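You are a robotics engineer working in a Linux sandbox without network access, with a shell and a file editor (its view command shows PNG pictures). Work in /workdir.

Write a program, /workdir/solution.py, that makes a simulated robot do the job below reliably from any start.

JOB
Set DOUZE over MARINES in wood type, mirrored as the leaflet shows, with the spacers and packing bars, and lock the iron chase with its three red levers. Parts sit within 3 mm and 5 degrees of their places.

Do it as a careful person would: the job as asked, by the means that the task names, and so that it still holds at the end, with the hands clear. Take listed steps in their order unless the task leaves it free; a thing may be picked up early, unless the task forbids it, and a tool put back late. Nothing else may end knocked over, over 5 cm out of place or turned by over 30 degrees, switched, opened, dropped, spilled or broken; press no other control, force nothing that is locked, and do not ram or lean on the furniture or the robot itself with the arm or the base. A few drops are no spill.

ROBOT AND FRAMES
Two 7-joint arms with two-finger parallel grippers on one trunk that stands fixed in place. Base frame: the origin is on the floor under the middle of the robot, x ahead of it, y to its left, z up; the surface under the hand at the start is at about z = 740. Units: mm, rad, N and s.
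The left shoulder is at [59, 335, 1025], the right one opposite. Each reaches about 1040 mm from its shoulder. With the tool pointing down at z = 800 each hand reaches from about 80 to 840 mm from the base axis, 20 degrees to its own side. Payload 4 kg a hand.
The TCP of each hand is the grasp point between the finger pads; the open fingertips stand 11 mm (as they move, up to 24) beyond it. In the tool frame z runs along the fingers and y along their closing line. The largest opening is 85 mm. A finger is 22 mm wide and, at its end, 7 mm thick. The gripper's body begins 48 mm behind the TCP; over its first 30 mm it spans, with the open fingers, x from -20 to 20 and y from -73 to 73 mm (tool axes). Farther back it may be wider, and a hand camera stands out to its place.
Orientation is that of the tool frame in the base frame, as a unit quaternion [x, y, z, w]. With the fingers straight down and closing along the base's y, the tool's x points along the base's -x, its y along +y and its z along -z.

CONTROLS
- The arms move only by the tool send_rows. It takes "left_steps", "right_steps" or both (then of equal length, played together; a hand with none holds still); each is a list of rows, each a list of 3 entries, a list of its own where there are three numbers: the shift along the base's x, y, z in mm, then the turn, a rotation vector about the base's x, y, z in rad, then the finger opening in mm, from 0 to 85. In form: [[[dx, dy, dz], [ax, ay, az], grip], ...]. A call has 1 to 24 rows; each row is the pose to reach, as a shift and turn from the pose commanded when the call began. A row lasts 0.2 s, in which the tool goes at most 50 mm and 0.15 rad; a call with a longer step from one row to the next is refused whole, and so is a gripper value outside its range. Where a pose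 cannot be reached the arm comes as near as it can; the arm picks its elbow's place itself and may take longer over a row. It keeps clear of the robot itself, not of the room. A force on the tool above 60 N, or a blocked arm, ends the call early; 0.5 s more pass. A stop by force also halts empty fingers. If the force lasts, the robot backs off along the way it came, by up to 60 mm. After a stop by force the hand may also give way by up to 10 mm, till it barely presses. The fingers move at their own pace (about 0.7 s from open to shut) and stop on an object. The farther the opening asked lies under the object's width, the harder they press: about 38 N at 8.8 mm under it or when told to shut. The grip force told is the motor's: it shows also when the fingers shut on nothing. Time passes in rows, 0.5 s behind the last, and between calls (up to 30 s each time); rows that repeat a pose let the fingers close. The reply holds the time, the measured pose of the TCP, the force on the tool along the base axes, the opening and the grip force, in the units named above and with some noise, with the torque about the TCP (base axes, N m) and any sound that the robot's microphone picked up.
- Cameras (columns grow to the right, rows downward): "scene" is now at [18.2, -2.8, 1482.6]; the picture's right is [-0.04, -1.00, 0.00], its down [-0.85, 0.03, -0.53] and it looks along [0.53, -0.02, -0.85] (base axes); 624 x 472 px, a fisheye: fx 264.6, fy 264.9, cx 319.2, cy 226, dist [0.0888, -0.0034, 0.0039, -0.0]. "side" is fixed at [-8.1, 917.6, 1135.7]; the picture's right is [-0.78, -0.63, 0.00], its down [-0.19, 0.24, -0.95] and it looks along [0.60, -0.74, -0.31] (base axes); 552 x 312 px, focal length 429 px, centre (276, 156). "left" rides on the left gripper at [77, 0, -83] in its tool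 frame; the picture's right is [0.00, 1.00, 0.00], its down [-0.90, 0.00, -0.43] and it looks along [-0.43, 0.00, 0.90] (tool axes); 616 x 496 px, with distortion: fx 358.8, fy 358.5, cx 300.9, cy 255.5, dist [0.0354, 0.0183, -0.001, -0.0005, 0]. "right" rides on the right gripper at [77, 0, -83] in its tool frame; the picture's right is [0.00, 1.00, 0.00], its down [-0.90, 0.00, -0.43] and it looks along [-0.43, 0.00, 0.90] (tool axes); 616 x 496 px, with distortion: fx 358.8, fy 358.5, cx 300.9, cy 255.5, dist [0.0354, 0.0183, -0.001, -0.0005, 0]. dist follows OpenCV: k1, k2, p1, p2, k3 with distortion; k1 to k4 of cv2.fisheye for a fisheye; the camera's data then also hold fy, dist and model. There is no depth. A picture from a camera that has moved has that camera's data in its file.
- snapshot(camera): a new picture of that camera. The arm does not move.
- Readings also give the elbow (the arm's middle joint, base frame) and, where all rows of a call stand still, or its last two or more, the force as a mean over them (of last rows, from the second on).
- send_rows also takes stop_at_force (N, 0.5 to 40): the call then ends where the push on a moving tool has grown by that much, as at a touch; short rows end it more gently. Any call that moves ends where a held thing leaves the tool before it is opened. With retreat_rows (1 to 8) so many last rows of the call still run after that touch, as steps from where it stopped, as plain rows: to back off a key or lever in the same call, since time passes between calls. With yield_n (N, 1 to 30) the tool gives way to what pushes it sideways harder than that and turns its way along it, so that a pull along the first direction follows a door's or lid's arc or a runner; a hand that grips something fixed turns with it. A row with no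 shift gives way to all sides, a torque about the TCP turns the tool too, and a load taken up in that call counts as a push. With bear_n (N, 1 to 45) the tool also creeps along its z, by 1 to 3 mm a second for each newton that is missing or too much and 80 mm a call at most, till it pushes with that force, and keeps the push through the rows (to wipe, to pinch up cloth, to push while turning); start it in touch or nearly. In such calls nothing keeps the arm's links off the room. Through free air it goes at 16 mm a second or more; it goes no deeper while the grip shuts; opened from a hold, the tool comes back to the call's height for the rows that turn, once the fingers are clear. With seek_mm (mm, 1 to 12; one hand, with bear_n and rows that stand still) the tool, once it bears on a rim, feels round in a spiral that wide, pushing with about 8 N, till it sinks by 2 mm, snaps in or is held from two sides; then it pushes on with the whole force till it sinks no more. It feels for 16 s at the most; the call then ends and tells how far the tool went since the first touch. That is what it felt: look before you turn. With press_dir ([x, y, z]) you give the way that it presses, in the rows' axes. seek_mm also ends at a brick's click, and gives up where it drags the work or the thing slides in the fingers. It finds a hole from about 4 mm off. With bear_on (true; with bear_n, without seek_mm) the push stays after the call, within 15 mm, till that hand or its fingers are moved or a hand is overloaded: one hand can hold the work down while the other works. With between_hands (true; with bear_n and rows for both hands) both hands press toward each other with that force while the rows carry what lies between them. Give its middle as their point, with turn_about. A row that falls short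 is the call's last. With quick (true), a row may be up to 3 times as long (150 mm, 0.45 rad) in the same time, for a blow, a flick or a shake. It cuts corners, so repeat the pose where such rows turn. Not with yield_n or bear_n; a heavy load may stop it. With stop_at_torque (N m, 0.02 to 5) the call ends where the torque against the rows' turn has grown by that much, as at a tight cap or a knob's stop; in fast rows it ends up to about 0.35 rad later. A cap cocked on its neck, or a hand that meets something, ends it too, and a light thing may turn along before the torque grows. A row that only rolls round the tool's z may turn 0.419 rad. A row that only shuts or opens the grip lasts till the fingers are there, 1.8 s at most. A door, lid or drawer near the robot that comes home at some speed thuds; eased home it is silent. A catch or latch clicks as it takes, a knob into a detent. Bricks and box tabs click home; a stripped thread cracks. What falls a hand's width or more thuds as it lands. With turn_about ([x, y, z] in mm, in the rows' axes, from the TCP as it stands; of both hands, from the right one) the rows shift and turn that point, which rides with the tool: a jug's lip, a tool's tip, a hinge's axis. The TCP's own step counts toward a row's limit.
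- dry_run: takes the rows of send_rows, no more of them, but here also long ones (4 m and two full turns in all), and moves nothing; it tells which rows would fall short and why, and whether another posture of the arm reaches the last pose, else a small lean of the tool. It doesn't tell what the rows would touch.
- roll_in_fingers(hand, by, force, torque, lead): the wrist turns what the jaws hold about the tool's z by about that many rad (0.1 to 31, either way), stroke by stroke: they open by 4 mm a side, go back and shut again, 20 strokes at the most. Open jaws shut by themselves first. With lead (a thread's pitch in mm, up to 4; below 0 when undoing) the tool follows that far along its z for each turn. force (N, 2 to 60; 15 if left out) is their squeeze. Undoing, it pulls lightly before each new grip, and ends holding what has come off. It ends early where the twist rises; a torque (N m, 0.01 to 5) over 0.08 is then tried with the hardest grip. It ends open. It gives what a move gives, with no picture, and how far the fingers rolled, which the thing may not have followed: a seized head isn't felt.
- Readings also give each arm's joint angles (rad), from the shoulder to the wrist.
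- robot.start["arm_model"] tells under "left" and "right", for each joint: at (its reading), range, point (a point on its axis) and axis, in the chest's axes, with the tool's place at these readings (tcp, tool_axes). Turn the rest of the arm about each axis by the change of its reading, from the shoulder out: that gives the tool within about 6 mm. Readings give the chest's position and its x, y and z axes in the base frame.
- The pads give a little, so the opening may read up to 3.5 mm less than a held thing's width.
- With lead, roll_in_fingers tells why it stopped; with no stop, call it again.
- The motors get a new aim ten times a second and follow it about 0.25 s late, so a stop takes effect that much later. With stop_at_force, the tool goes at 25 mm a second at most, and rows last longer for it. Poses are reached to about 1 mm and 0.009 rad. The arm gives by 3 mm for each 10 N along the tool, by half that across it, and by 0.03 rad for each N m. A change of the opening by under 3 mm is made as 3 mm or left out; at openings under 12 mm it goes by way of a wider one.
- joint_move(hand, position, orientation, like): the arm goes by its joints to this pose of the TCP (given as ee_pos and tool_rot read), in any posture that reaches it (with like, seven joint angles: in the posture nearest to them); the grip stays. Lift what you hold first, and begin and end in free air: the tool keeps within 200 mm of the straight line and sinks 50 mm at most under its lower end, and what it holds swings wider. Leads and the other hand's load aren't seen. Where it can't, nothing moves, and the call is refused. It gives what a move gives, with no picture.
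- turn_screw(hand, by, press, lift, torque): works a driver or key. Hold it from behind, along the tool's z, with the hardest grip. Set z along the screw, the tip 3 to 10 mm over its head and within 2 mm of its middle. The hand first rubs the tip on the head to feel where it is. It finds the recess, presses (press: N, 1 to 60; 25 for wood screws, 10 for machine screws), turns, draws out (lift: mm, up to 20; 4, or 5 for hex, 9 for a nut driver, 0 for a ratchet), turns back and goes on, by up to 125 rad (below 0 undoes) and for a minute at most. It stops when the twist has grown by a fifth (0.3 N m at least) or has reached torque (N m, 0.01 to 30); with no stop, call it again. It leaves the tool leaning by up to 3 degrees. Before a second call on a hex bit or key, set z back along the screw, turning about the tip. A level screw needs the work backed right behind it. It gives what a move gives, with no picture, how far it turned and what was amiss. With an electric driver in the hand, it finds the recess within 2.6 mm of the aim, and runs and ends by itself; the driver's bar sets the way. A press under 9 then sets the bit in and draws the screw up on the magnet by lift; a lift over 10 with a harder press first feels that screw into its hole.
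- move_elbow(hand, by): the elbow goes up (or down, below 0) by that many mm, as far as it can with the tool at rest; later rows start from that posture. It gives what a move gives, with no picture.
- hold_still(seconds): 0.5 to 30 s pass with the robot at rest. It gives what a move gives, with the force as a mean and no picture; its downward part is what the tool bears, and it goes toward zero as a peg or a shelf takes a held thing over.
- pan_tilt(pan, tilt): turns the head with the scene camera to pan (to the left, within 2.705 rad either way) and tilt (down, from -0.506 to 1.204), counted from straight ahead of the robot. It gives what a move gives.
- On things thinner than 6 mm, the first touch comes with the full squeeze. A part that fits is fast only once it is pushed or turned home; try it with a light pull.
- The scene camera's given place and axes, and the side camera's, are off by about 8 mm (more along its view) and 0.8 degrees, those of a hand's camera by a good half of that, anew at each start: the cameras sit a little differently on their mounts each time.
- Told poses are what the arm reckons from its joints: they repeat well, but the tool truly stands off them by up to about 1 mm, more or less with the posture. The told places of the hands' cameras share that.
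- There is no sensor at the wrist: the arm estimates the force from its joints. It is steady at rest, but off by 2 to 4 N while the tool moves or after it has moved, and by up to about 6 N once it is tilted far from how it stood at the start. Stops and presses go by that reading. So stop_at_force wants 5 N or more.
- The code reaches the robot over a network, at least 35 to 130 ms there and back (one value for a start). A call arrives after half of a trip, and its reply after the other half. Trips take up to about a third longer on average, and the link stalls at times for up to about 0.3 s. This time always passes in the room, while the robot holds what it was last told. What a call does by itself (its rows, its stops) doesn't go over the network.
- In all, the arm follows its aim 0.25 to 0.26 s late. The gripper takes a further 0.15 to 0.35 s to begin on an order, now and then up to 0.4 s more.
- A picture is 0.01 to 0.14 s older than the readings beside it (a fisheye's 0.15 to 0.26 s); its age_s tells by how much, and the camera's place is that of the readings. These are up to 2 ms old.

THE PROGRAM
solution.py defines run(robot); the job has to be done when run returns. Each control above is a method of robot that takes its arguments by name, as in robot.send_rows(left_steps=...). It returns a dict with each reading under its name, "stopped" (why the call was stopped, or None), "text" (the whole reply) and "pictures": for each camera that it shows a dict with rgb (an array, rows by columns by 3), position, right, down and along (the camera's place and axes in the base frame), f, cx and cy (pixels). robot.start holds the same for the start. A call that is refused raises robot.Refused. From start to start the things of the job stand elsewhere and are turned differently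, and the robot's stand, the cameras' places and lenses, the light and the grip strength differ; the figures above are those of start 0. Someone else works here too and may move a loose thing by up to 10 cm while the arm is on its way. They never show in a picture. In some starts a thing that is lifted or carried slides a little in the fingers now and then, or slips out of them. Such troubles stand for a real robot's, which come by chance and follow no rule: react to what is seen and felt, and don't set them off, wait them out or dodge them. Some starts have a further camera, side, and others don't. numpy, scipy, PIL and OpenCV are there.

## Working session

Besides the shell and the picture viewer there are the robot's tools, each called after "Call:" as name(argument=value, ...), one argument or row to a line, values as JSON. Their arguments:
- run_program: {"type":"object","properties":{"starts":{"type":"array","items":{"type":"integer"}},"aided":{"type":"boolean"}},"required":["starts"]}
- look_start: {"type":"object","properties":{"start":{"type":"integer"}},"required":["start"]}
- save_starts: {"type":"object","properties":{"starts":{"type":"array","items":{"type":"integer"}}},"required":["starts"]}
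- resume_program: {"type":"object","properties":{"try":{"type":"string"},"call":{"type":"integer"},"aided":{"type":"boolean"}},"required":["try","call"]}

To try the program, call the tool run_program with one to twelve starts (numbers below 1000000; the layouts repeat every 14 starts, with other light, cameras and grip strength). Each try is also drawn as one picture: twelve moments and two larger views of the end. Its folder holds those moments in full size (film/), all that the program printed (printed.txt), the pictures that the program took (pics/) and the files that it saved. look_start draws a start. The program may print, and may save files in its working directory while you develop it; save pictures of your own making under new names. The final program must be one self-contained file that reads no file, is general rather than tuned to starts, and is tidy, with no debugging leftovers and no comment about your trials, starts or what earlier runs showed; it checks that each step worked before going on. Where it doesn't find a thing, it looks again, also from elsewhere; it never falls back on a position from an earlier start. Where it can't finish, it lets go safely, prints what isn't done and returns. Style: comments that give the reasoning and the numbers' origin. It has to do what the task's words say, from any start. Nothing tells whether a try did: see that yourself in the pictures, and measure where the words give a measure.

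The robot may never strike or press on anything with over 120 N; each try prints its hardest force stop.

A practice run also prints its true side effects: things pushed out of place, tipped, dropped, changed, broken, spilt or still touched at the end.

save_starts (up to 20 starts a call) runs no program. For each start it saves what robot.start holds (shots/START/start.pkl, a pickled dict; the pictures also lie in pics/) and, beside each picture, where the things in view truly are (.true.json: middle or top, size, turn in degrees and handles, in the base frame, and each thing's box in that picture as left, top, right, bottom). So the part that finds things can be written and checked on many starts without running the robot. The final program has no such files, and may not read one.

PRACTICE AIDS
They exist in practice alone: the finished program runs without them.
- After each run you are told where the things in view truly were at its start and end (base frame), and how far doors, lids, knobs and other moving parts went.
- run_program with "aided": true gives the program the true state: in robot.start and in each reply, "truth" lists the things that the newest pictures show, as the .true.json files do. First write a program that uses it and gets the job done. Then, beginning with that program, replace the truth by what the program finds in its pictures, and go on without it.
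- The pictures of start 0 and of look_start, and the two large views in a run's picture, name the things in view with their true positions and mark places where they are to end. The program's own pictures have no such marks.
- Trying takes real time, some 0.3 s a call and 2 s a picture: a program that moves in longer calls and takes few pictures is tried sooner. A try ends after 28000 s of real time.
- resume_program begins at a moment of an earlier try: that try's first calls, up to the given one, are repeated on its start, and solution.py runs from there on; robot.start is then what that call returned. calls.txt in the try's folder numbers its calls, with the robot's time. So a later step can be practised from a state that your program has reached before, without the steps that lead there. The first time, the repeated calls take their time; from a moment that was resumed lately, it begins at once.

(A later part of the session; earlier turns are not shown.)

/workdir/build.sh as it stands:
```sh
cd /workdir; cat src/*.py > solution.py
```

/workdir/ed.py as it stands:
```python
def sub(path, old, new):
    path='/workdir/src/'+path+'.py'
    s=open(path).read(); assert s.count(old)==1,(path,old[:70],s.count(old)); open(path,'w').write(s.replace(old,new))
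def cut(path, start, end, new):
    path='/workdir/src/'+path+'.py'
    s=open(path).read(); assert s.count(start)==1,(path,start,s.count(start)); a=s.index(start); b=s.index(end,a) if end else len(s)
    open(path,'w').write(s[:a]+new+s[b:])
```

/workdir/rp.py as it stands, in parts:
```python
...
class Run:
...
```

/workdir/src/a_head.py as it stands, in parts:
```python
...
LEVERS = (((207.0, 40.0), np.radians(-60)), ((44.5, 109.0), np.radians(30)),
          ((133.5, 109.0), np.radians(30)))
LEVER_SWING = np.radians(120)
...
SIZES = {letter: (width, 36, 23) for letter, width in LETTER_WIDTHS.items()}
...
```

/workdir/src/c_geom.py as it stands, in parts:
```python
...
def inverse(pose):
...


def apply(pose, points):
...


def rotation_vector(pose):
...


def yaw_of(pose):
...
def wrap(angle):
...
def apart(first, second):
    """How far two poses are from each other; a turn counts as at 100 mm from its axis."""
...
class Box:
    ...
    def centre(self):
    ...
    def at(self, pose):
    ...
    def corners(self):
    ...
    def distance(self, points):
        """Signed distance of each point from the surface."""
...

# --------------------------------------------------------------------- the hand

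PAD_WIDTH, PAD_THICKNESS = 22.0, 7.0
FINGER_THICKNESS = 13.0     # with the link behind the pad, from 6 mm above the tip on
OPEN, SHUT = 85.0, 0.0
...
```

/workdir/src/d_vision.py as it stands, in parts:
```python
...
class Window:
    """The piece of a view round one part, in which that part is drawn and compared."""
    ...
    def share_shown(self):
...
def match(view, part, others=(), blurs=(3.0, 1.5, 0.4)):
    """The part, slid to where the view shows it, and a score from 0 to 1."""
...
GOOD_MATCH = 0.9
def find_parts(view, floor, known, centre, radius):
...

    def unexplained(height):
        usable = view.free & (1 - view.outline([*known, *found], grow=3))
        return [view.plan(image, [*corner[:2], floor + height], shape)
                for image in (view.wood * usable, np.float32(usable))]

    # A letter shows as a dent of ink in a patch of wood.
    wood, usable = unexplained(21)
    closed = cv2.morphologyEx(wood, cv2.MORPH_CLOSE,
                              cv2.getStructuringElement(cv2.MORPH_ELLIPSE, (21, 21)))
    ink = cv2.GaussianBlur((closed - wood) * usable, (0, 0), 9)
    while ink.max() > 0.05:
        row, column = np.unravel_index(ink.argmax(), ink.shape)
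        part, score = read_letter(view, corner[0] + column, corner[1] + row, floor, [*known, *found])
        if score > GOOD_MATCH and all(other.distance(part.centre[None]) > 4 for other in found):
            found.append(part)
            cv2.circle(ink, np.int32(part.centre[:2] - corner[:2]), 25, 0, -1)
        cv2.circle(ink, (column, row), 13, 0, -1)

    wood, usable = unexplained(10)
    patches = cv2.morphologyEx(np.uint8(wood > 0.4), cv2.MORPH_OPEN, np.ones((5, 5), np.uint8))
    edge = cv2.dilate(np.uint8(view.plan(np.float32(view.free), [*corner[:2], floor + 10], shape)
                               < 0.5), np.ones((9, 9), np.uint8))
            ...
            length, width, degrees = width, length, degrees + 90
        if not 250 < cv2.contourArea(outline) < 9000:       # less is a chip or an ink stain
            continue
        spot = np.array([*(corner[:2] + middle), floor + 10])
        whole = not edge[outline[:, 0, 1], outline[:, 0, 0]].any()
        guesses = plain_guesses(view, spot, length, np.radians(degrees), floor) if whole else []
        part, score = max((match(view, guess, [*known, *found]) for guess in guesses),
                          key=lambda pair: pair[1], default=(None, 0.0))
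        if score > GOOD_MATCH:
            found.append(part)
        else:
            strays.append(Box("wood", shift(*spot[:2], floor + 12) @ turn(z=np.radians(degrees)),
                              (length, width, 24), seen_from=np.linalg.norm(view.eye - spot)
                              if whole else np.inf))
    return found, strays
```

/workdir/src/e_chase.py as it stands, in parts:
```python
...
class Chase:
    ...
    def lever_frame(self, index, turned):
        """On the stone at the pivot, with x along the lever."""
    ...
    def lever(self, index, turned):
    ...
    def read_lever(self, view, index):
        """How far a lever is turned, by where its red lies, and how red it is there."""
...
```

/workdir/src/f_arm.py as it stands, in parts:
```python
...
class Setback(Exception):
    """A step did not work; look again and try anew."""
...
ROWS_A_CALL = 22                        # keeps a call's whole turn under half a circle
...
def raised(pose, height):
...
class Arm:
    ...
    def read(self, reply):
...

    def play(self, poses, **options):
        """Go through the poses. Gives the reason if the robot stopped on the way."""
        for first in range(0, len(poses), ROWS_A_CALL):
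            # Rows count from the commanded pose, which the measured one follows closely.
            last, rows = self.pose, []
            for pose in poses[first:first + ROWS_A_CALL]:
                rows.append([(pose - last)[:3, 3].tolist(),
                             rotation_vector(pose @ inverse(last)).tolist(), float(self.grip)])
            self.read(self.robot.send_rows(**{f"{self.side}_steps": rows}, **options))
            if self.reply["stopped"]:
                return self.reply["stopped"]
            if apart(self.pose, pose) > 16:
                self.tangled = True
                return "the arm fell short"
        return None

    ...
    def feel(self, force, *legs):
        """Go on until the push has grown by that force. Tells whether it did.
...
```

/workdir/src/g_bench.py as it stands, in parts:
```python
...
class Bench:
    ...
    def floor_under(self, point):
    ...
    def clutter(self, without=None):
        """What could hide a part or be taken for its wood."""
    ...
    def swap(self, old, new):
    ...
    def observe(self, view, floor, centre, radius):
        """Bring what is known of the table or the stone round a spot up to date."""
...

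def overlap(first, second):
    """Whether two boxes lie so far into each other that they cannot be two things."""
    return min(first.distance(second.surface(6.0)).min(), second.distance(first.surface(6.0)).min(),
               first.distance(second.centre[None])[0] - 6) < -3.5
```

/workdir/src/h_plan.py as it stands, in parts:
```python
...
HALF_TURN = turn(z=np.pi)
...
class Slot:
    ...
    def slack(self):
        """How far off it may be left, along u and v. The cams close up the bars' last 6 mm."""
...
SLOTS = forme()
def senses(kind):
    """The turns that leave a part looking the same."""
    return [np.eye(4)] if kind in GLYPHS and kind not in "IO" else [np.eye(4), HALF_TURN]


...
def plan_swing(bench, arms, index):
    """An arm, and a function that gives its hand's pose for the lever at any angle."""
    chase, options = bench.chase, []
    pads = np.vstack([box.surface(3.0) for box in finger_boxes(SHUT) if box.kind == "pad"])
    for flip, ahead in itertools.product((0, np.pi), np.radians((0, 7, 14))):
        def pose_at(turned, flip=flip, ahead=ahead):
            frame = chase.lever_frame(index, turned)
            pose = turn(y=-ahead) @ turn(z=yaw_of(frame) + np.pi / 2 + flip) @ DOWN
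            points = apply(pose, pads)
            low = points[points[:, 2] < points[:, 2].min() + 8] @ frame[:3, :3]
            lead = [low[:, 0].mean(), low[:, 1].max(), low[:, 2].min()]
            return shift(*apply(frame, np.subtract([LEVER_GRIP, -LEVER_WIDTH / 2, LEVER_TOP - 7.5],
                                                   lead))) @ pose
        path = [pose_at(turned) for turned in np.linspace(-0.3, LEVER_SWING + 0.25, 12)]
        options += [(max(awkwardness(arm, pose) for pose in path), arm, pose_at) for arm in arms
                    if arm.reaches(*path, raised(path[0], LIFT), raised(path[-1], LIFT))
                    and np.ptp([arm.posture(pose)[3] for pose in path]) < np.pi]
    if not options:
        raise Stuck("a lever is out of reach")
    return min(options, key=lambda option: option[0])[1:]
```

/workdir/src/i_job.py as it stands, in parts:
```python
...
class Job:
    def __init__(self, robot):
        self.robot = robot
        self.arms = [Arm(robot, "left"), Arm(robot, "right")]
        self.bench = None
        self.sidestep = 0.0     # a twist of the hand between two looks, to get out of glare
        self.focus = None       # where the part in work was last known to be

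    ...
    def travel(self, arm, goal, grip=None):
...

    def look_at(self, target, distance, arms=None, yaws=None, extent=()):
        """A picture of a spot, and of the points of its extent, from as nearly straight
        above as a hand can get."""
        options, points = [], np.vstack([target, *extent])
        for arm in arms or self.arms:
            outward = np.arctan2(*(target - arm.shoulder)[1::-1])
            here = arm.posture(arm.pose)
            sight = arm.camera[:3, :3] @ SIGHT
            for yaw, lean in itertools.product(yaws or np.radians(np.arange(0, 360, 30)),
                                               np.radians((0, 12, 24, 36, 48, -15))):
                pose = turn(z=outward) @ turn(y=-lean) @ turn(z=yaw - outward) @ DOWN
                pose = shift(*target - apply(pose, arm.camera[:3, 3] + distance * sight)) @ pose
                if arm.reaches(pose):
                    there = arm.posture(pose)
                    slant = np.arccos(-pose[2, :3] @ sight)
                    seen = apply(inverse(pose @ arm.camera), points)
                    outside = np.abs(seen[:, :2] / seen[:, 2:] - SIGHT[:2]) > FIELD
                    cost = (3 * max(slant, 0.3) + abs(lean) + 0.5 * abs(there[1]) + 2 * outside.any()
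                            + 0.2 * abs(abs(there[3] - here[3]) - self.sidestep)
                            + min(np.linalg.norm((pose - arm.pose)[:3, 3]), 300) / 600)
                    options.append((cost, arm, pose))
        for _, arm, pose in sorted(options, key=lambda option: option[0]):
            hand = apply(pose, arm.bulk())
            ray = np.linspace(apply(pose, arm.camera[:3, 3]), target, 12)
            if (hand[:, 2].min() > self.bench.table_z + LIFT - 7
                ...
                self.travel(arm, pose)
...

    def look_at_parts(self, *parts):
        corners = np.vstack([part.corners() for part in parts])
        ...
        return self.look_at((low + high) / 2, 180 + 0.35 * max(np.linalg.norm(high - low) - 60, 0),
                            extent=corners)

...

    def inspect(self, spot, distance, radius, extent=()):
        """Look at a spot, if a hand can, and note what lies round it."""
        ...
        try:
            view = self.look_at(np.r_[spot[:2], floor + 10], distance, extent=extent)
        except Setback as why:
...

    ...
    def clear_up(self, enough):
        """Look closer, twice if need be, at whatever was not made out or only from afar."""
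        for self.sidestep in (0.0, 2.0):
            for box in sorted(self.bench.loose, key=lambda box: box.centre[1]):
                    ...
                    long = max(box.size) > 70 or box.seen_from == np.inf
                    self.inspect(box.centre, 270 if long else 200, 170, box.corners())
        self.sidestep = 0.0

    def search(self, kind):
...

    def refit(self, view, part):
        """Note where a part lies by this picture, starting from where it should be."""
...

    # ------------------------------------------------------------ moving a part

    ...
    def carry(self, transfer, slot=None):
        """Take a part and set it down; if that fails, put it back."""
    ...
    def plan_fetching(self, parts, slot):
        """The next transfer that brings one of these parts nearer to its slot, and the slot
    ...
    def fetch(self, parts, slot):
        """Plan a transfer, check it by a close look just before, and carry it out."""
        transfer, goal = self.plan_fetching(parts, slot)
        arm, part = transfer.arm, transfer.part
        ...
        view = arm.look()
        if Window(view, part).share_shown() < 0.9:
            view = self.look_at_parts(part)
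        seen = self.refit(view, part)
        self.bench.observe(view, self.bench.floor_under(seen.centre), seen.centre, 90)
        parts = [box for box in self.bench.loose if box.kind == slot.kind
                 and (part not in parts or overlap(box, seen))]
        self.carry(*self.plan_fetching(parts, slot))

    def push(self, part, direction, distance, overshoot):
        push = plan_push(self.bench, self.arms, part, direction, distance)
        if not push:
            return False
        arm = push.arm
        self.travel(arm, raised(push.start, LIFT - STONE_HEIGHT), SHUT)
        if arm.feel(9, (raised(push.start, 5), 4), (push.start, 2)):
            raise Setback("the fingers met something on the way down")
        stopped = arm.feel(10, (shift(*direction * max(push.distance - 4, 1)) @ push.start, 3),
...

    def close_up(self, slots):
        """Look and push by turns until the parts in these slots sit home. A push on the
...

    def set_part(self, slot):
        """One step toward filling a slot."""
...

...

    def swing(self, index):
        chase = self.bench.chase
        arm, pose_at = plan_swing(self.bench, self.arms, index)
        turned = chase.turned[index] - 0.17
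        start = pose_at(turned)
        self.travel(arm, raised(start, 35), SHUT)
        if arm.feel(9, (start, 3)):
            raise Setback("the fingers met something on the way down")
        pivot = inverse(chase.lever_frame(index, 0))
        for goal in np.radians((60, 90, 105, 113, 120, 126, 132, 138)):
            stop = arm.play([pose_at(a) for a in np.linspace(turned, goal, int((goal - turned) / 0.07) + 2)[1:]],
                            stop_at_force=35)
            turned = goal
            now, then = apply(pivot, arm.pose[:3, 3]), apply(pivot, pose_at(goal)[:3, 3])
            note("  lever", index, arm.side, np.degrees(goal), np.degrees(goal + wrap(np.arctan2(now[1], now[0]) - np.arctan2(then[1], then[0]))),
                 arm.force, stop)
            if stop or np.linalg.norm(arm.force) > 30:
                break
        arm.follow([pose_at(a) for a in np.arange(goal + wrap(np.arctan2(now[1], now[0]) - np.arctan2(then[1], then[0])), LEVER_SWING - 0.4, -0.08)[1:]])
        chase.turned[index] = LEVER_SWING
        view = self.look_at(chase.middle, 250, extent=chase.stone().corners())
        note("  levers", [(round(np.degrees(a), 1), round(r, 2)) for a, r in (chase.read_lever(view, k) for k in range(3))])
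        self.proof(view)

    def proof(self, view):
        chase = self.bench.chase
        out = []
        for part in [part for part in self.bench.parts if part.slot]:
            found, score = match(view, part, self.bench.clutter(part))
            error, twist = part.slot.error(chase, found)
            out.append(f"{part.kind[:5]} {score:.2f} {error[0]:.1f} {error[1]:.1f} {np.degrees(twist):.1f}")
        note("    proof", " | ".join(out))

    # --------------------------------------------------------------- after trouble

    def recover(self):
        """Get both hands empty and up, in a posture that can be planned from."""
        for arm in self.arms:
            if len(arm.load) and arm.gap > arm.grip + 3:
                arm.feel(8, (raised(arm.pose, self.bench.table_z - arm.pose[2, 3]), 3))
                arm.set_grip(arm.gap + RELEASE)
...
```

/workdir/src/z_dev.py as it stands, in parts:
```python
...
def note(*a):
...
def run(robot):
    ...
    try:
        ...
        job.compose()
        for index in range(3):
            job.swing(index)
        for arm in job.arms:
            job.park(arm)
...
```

```bash
cd /workdir && python3 - <<'EOF'
from ed import *
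sub('h_plan','kind not in "IO"','kind not in "INO"')
# rows from a known commanded pose
cut('f_arm','    def play(','            if apart(self.pose, pose) > 16','''    def play(self, poses, aim=None, **options):
        """Go through the poses. Gives the reason if the robot stopped on the way.

        Rows count from the pose last commanded. The measured one stands in for it,
        unless the hand is straining toward an aim."""
        for first in range(0, len(poses), ROWS_A_CALL):
            last, rows = self.pose if aim is None else aim, []
            for pose in poses[first:first + ROWS_A_CALL]:
                rows.append([(pose - last)[:3, 3].tolist(),
                             rotation_vector(pose @ inverse(last)).tolist(), float(self.grip)])
            self.read(self.robot.send_rows(**{f"{self.side}_steps": rows}, **options))
            if self.reply["stopped"]:
                return self.reply["stopped"]
''')
sub('f_arm','''            if apart(self.pose, pose) > 16:''','''            if aim is not None:
                aim = pose
            elif apart(self.pose, pose) > 16:''')
sub('d_vision','''        if score > GOOD_MATCH and all(other.distance(part.centre[None]) > 4 for other in found):''','''        if score > GOOD_MATCH and fits(part):''')
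sub('d_vision','''        if score > GOOD_MATCH:
            found.append(part)
        else:''','''        if score > GOOD_MATCH and fits(part):
            found.append(part)
        else:''')
sub('d_vision','''    def unexplained(height):''','''    def fits(part):
        return not any(overlap(part, other) for other in [*known, *found] if other.kind in SIZES)

    def unexplained(height):''')
s=open('src/g_bench.py').read(); a=s.index('\n\ndef overlap'); ov=s[a:]; open('src/g_bench.py','w').write(s[:a])
sub('c_geom','''

# --------------------------------------------------------------------- the hand''',ov+'''

# --------------------------------------------------------------------- the hand''')
cut('i_job','    def refit(','    # ------------------------------------------------------------ moving','''    def refit(self, view, part, least=GOOD_MATCH - 0.04):
        """Where a part lies by this picture, starting from where it should be; or None."""
        found, score = match(view, part, self.bench.clutter(part))
        if score < 0.93 or not part.slot:
            note("  refit", part.kind, score, (found.centre - part.centre)[:2],
                 np.degrees(wrap(yaw_of(found.pose) - yaw_of(part.pose))))
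        return self.bench.swap(part, found) if score > least else None

    def right_way_round(self, view, part):
        """S and Z are nearly the same upside down (Z to 0.3 mm), so it may take more than
        one look until one way fits clearly better."""
        ways, lead = [part, part.at(part.pose @ HALF_TURN)], 0.0
        for looks in range(4):
            if looks:
                view = self.look_at_parts(part, sidestep=1.5)
            scores = [match(view, way, self.bench.clutter(part), (1.5, 0.4))[1] for way in ways]
            lead += scores[0] - scores[1]
            note("  sense", lead * 1000)
            if abs(lead) > 0.005:
                break
        return self.bench.swap(part, ways[int(lead < 0)])

''')
cut('i_job','''        if Window(view, part).share_shown() < 0.9:''','    def push(','''        if Window(view, part).share_shown() < 0.9:
            view = self.look_at_parts(part)
        self.bench.observe(view, self.bench.floor_under(part.centre), part.centre, 110)
        seen = next((box for box in self.bench.loose if box.kind == part.kind and overlap(box, part)), None)
        if not seen or not (checked := self.refit(view, seen)):
            self.bench.swap(seen, None)
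            raise Setback(f"the {part.kind} is not where it was")
        if part.kind in ("S", "Z"):
            checked = self.right_way_round(view, checked)
        if part.kind == slot.kind:
            parts = [checked]
        else:
            parts = [box for box in self.bench.loose if box.kind == slot.kind]
        self.carry(*self.plan_fetching(parts, slot))

''')
sub('i_job','transfer, goal = self.plan_fetching(parts, slot)','transfer = self.plan_fetching(parts, slot)[0]')
# sidestep as an argument
sub('i_job','''        self.sidestep = 0.0     # a twist of the hand between two looks, to get out of glare
''','')
sub('i_job','''    def look_at(self, target, distance, arms=None, yaws=None, extent=()):
        """A picture of a spot, and of the points of its extent, from as nearly straight
        above as a hand can get."""''','''    def look_at(self, target, distance, arms=None, yaws=None, extent=(), sidestep=0.0):
        """A picture of a spot, and of the points of its extent, from as nearly straight
        above as a hand can get. A sidestep twists the hand from where it is, for a
        second look from another side and out of the glare."""''')
sub('i_job','+ 0.2 * abs(abs(there[3] - here[3]) - self.sidestep)','+ (0.2 + sidestep / 2) * abs(abs(there[3] - here[3]) - sidestep)')
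sub('i_job','def look_at_parts(self, *parts):','def look_at_parts(self, *parts, sidestep=0.0):')
sub('i_job','''                            extent=corners)''','''                            extent=corners, sidestep=sidestep)''')
sub('i_job','def inspect(self, spot, distance, radius, extent=()):','def inspect(self, spot, distance, radius, **options):')
sub('i_job','floor + 10], distance, extent=extent)','floor + 10], distance, **options)')
sub('i_job','for self.sidestep in (0.0, 2.0):','for sidestep in (0.0, 2.0):')
sub('i_job','''170, box.corners())
        self.sidestep = 0.0
''','''170,
                                 extent=box.corners(), sidestep=sidestep)
''')
cut('i_job','    def close_up(','    def set_part','''    def measure(self, slots):
        """Look at the parts in these slots and note where they lie. Glare can spoil one
        picture, so a part counts as gone only after a second one from another side."""
        # Last set comes first: it is the likeliest to lie off, and it hides its neighbours.
        unseen = sorted((part for part in self.bench.parts if part.slot in slots),
                        key=lambda part: -SLOTS.index(part.slot))
        for sidestep in (0.0, 2.0):
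            view = self.look_at_parts(*unseen, sidestep=sidestep)
            unseen = [part for part in unseen if not self.refit(view, part, 0.86 if len(slots) == 1 else 0.75)]
            if not unseen:
                return [part for part in self.bench.parts if part.slot in slots]
        for part in unseen:
            self.bench.swap(part, None)
            self.focus = part.centre
        raise Setback(f"the {unseen[0].kind} is not where it was set")

    def close_up(self, slots):
        """Look and push by turns until the parts in these slots sit home. A push on the
        outermost part closes up those behind it too."""
        bench, chase = self.bench, self.bench.chase
        for pushes in range(5 + len(slots) // 3):
            faults = []
            for part in self.measure(slots):
                error, twist = part.slot.error(chase, part)
                # The measure is good to about 0.8 mm; after three pushes that is conceded.
                excess = (error + abs(twist) * np.divide(part.size[1::-1], 2) - part.slot.slack()
                          - 0.8 * (pushes >= 3))
                if len(slots) == 1 or excess.max() > 0: note("  off", part.kind, error, np.degrees(twist))
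                faults += [(excess[axis], part, axis, error) for axis in (0, 1) if excess[axis] > 0]
            faults.sort(key=lambda fault: -fault[0])
            # Pressed home while still far off the other way, a part would pivot on a corner.
            if not any(self.push(part, -chase.pose[:3, axis], max(error[axis], 0),
                                 2.0 if error[1 - axis] < 6 else -1.0) for _, part, axis, error in faults):
                break
        # Where no finger gets in, the bars and the cams will close up a few mm more.
        stubborn = [part.slot for excess, part, _, _ in faults if excess > 4]
        bench.parts = [replace(part, slot=None) if part.slot in stubborn else
                       part.at(part.slot.pose(chase)) if part.slot in slots else part for part in bench.parts]
        if stubborn:
            self.focus = stubborn[0].pose(chase)[:3, 3]
            raise Setback(f"the {stubborn[0].kind} does not go home")

''')
sub('i_job','''        arm = push.arm
        self.travel(arm, raised(push.start''','''        arm, self.focus = push.arm, part.centre
        self.travel(arm, raised(push.start''')
cut('i_job','    def swing(','    def proof','''    def swing(self, index):
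        """Push a lever round with the shut fingertips until it goes no further."""
        chase = self.bench.chase
        arm, pose_at = plan_swing(self.bench, self.arms, index)
        pivot = inverse(chase.lever_frame(index, 0))

        def arc(start, end):
            return [pose_at(angle) for angle in np.linspace(start, end, int(abs(end - start) / 0.09) + 2)[1:]]

        def reached():
            here, there = (complex(*apply(pivot, pose[:3, 3])[:2]) for pose in (arm.pose, pose_at(aim)))
            return aim + np.angle(here / there)
        aim = chase.turned[index] - 0.2         # 6 mm short of the lever
        self.travel(arm, raised(pose_at(aim), 35), SHUT)
        if arm.feel(9, (pose_at(aim), 3)):
            raise Setback("the fingers met something on the way down")
        # The arm gives by a degree for each 1.5 N, so it is aimed past the stop bit by bit.
        for goal in LEVER_SWING + np.radians((-6, 2, 8, 14, 20, 26)):
            before = reached()
            stop = arm.play(arc(aim, goal), pose_at(aim), stop_at_force=40)
            aim = goal
            note("  lever", index, arm.side, np.degrees(goal), np.degrees(reached()), arm.force, stop)
            if stop:
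                aim = reached()
            if stop or np.linalg.norm(arm.force) > 42 or (
                    reached() > LEVER_SWING - 0.1 and reached() - before < np.radians(1.6)):
                break
        arm.play(arc(aim, reached() - 0.2), pose_at(aim))

    def read_levers(self):
        chase = self.bench.chase
        levers = [chase.lever(index, turned) for index in range(len(LEVERS)) for turned in (0, 1, 2)]
        view = self.look_at_parts(*levers)
        readings = [chase.read_lever(view, index) for index in range(len(LEVERS))]
        note("  levers", [(round(np.degrees(a), 1), round(r, 2)) for a, r in readings])
        chase.turned = [angle for angle, _ in readings]

    def lock(self):
        chase = self.bench.chase
        self.read_levers()
        for index in range(len(LEVERS)):
            for _ in range(4):
                if chase.turned[index] > LEVER_SWING - np.radians(5):
                    break
                try:
                    self.swing(index)
                except Setback as why:
                    note("SETBACK", why)
                    self.recover()
                self.read_levers()
        self.proof(self.look_at_parts(*[part for part in self.bench.parts if part.slot]))

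''')
sub('z_dev','''        for index in range(3):
            job.swing(index)
''','''        job.lock()
''')
sub('h_plan','np.linspace(-0.3, LEVER_SWING + 0.25, 12)]','np.linspace(-0.3, LEVER_SWING + 0.35, 12)]')
EOF
sh build.sh; OMP_NUM_THREADS=1 python3 t_plan.py 0 1 2>&1 | tail -3; cat > t_lev.py <<'EOF'
from rp import *
for path,i in (('runs/012_start4',101),('runs/012_start5',77),('runs/012_start2',84),('runs/012_start3',90)):
    r=Run(path); V=r.view(i); print([np.round([np.degrees(a),b],2) for a,b in (r.chase.read_lever(V,k) for k in range(3))])
EOF
OMP_NUM_THREADS=1 python3 t_lev.py
```

```text
0 7 sp:v D:v O:v U:v Z:v E:v sp:v st:v M:*u A:u R:u I:u N:u E:u S:u lo:u sh:v l r l
1 8 sp:v D:*v O:v U:u1.7 Z:u2.0 E:v sp:*v2.4 st:v2.3 M:u1.9 A:u R:u I:u N:u E:*u1.9 S:u lo:*u sh:v l l l
[array([4.04, 0.4 ]), array([1.21, 0.36]), array([1.39, 0.33])]
[array([1.89, 0.38]), array([-0.01,  0.23]), array([-0.47,  0.25])]
[array([3.22, 0.37]), array([1.19, 0.38]), array([1.77, 0.35])]
[array([3.8 , 0.43]), array([1.04, 0.34]), array([1.14, 0.34])]
```

```bash
cd /workdir && wc -l src/*.py && sh build.sh && python -c "import solution"
```

```text
   53 src/a_head.py
   35 src/b_glyphs.py
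  176 src/c_geom.py
  355 src/d_vision.py
  197 src/e_chase.py
  194 src/f_arm.py
   68 src/g_bench.py
  310 src/h_plan.py
  556 src/i_job.py
   54 src/z_dev.py
 1998 total
```

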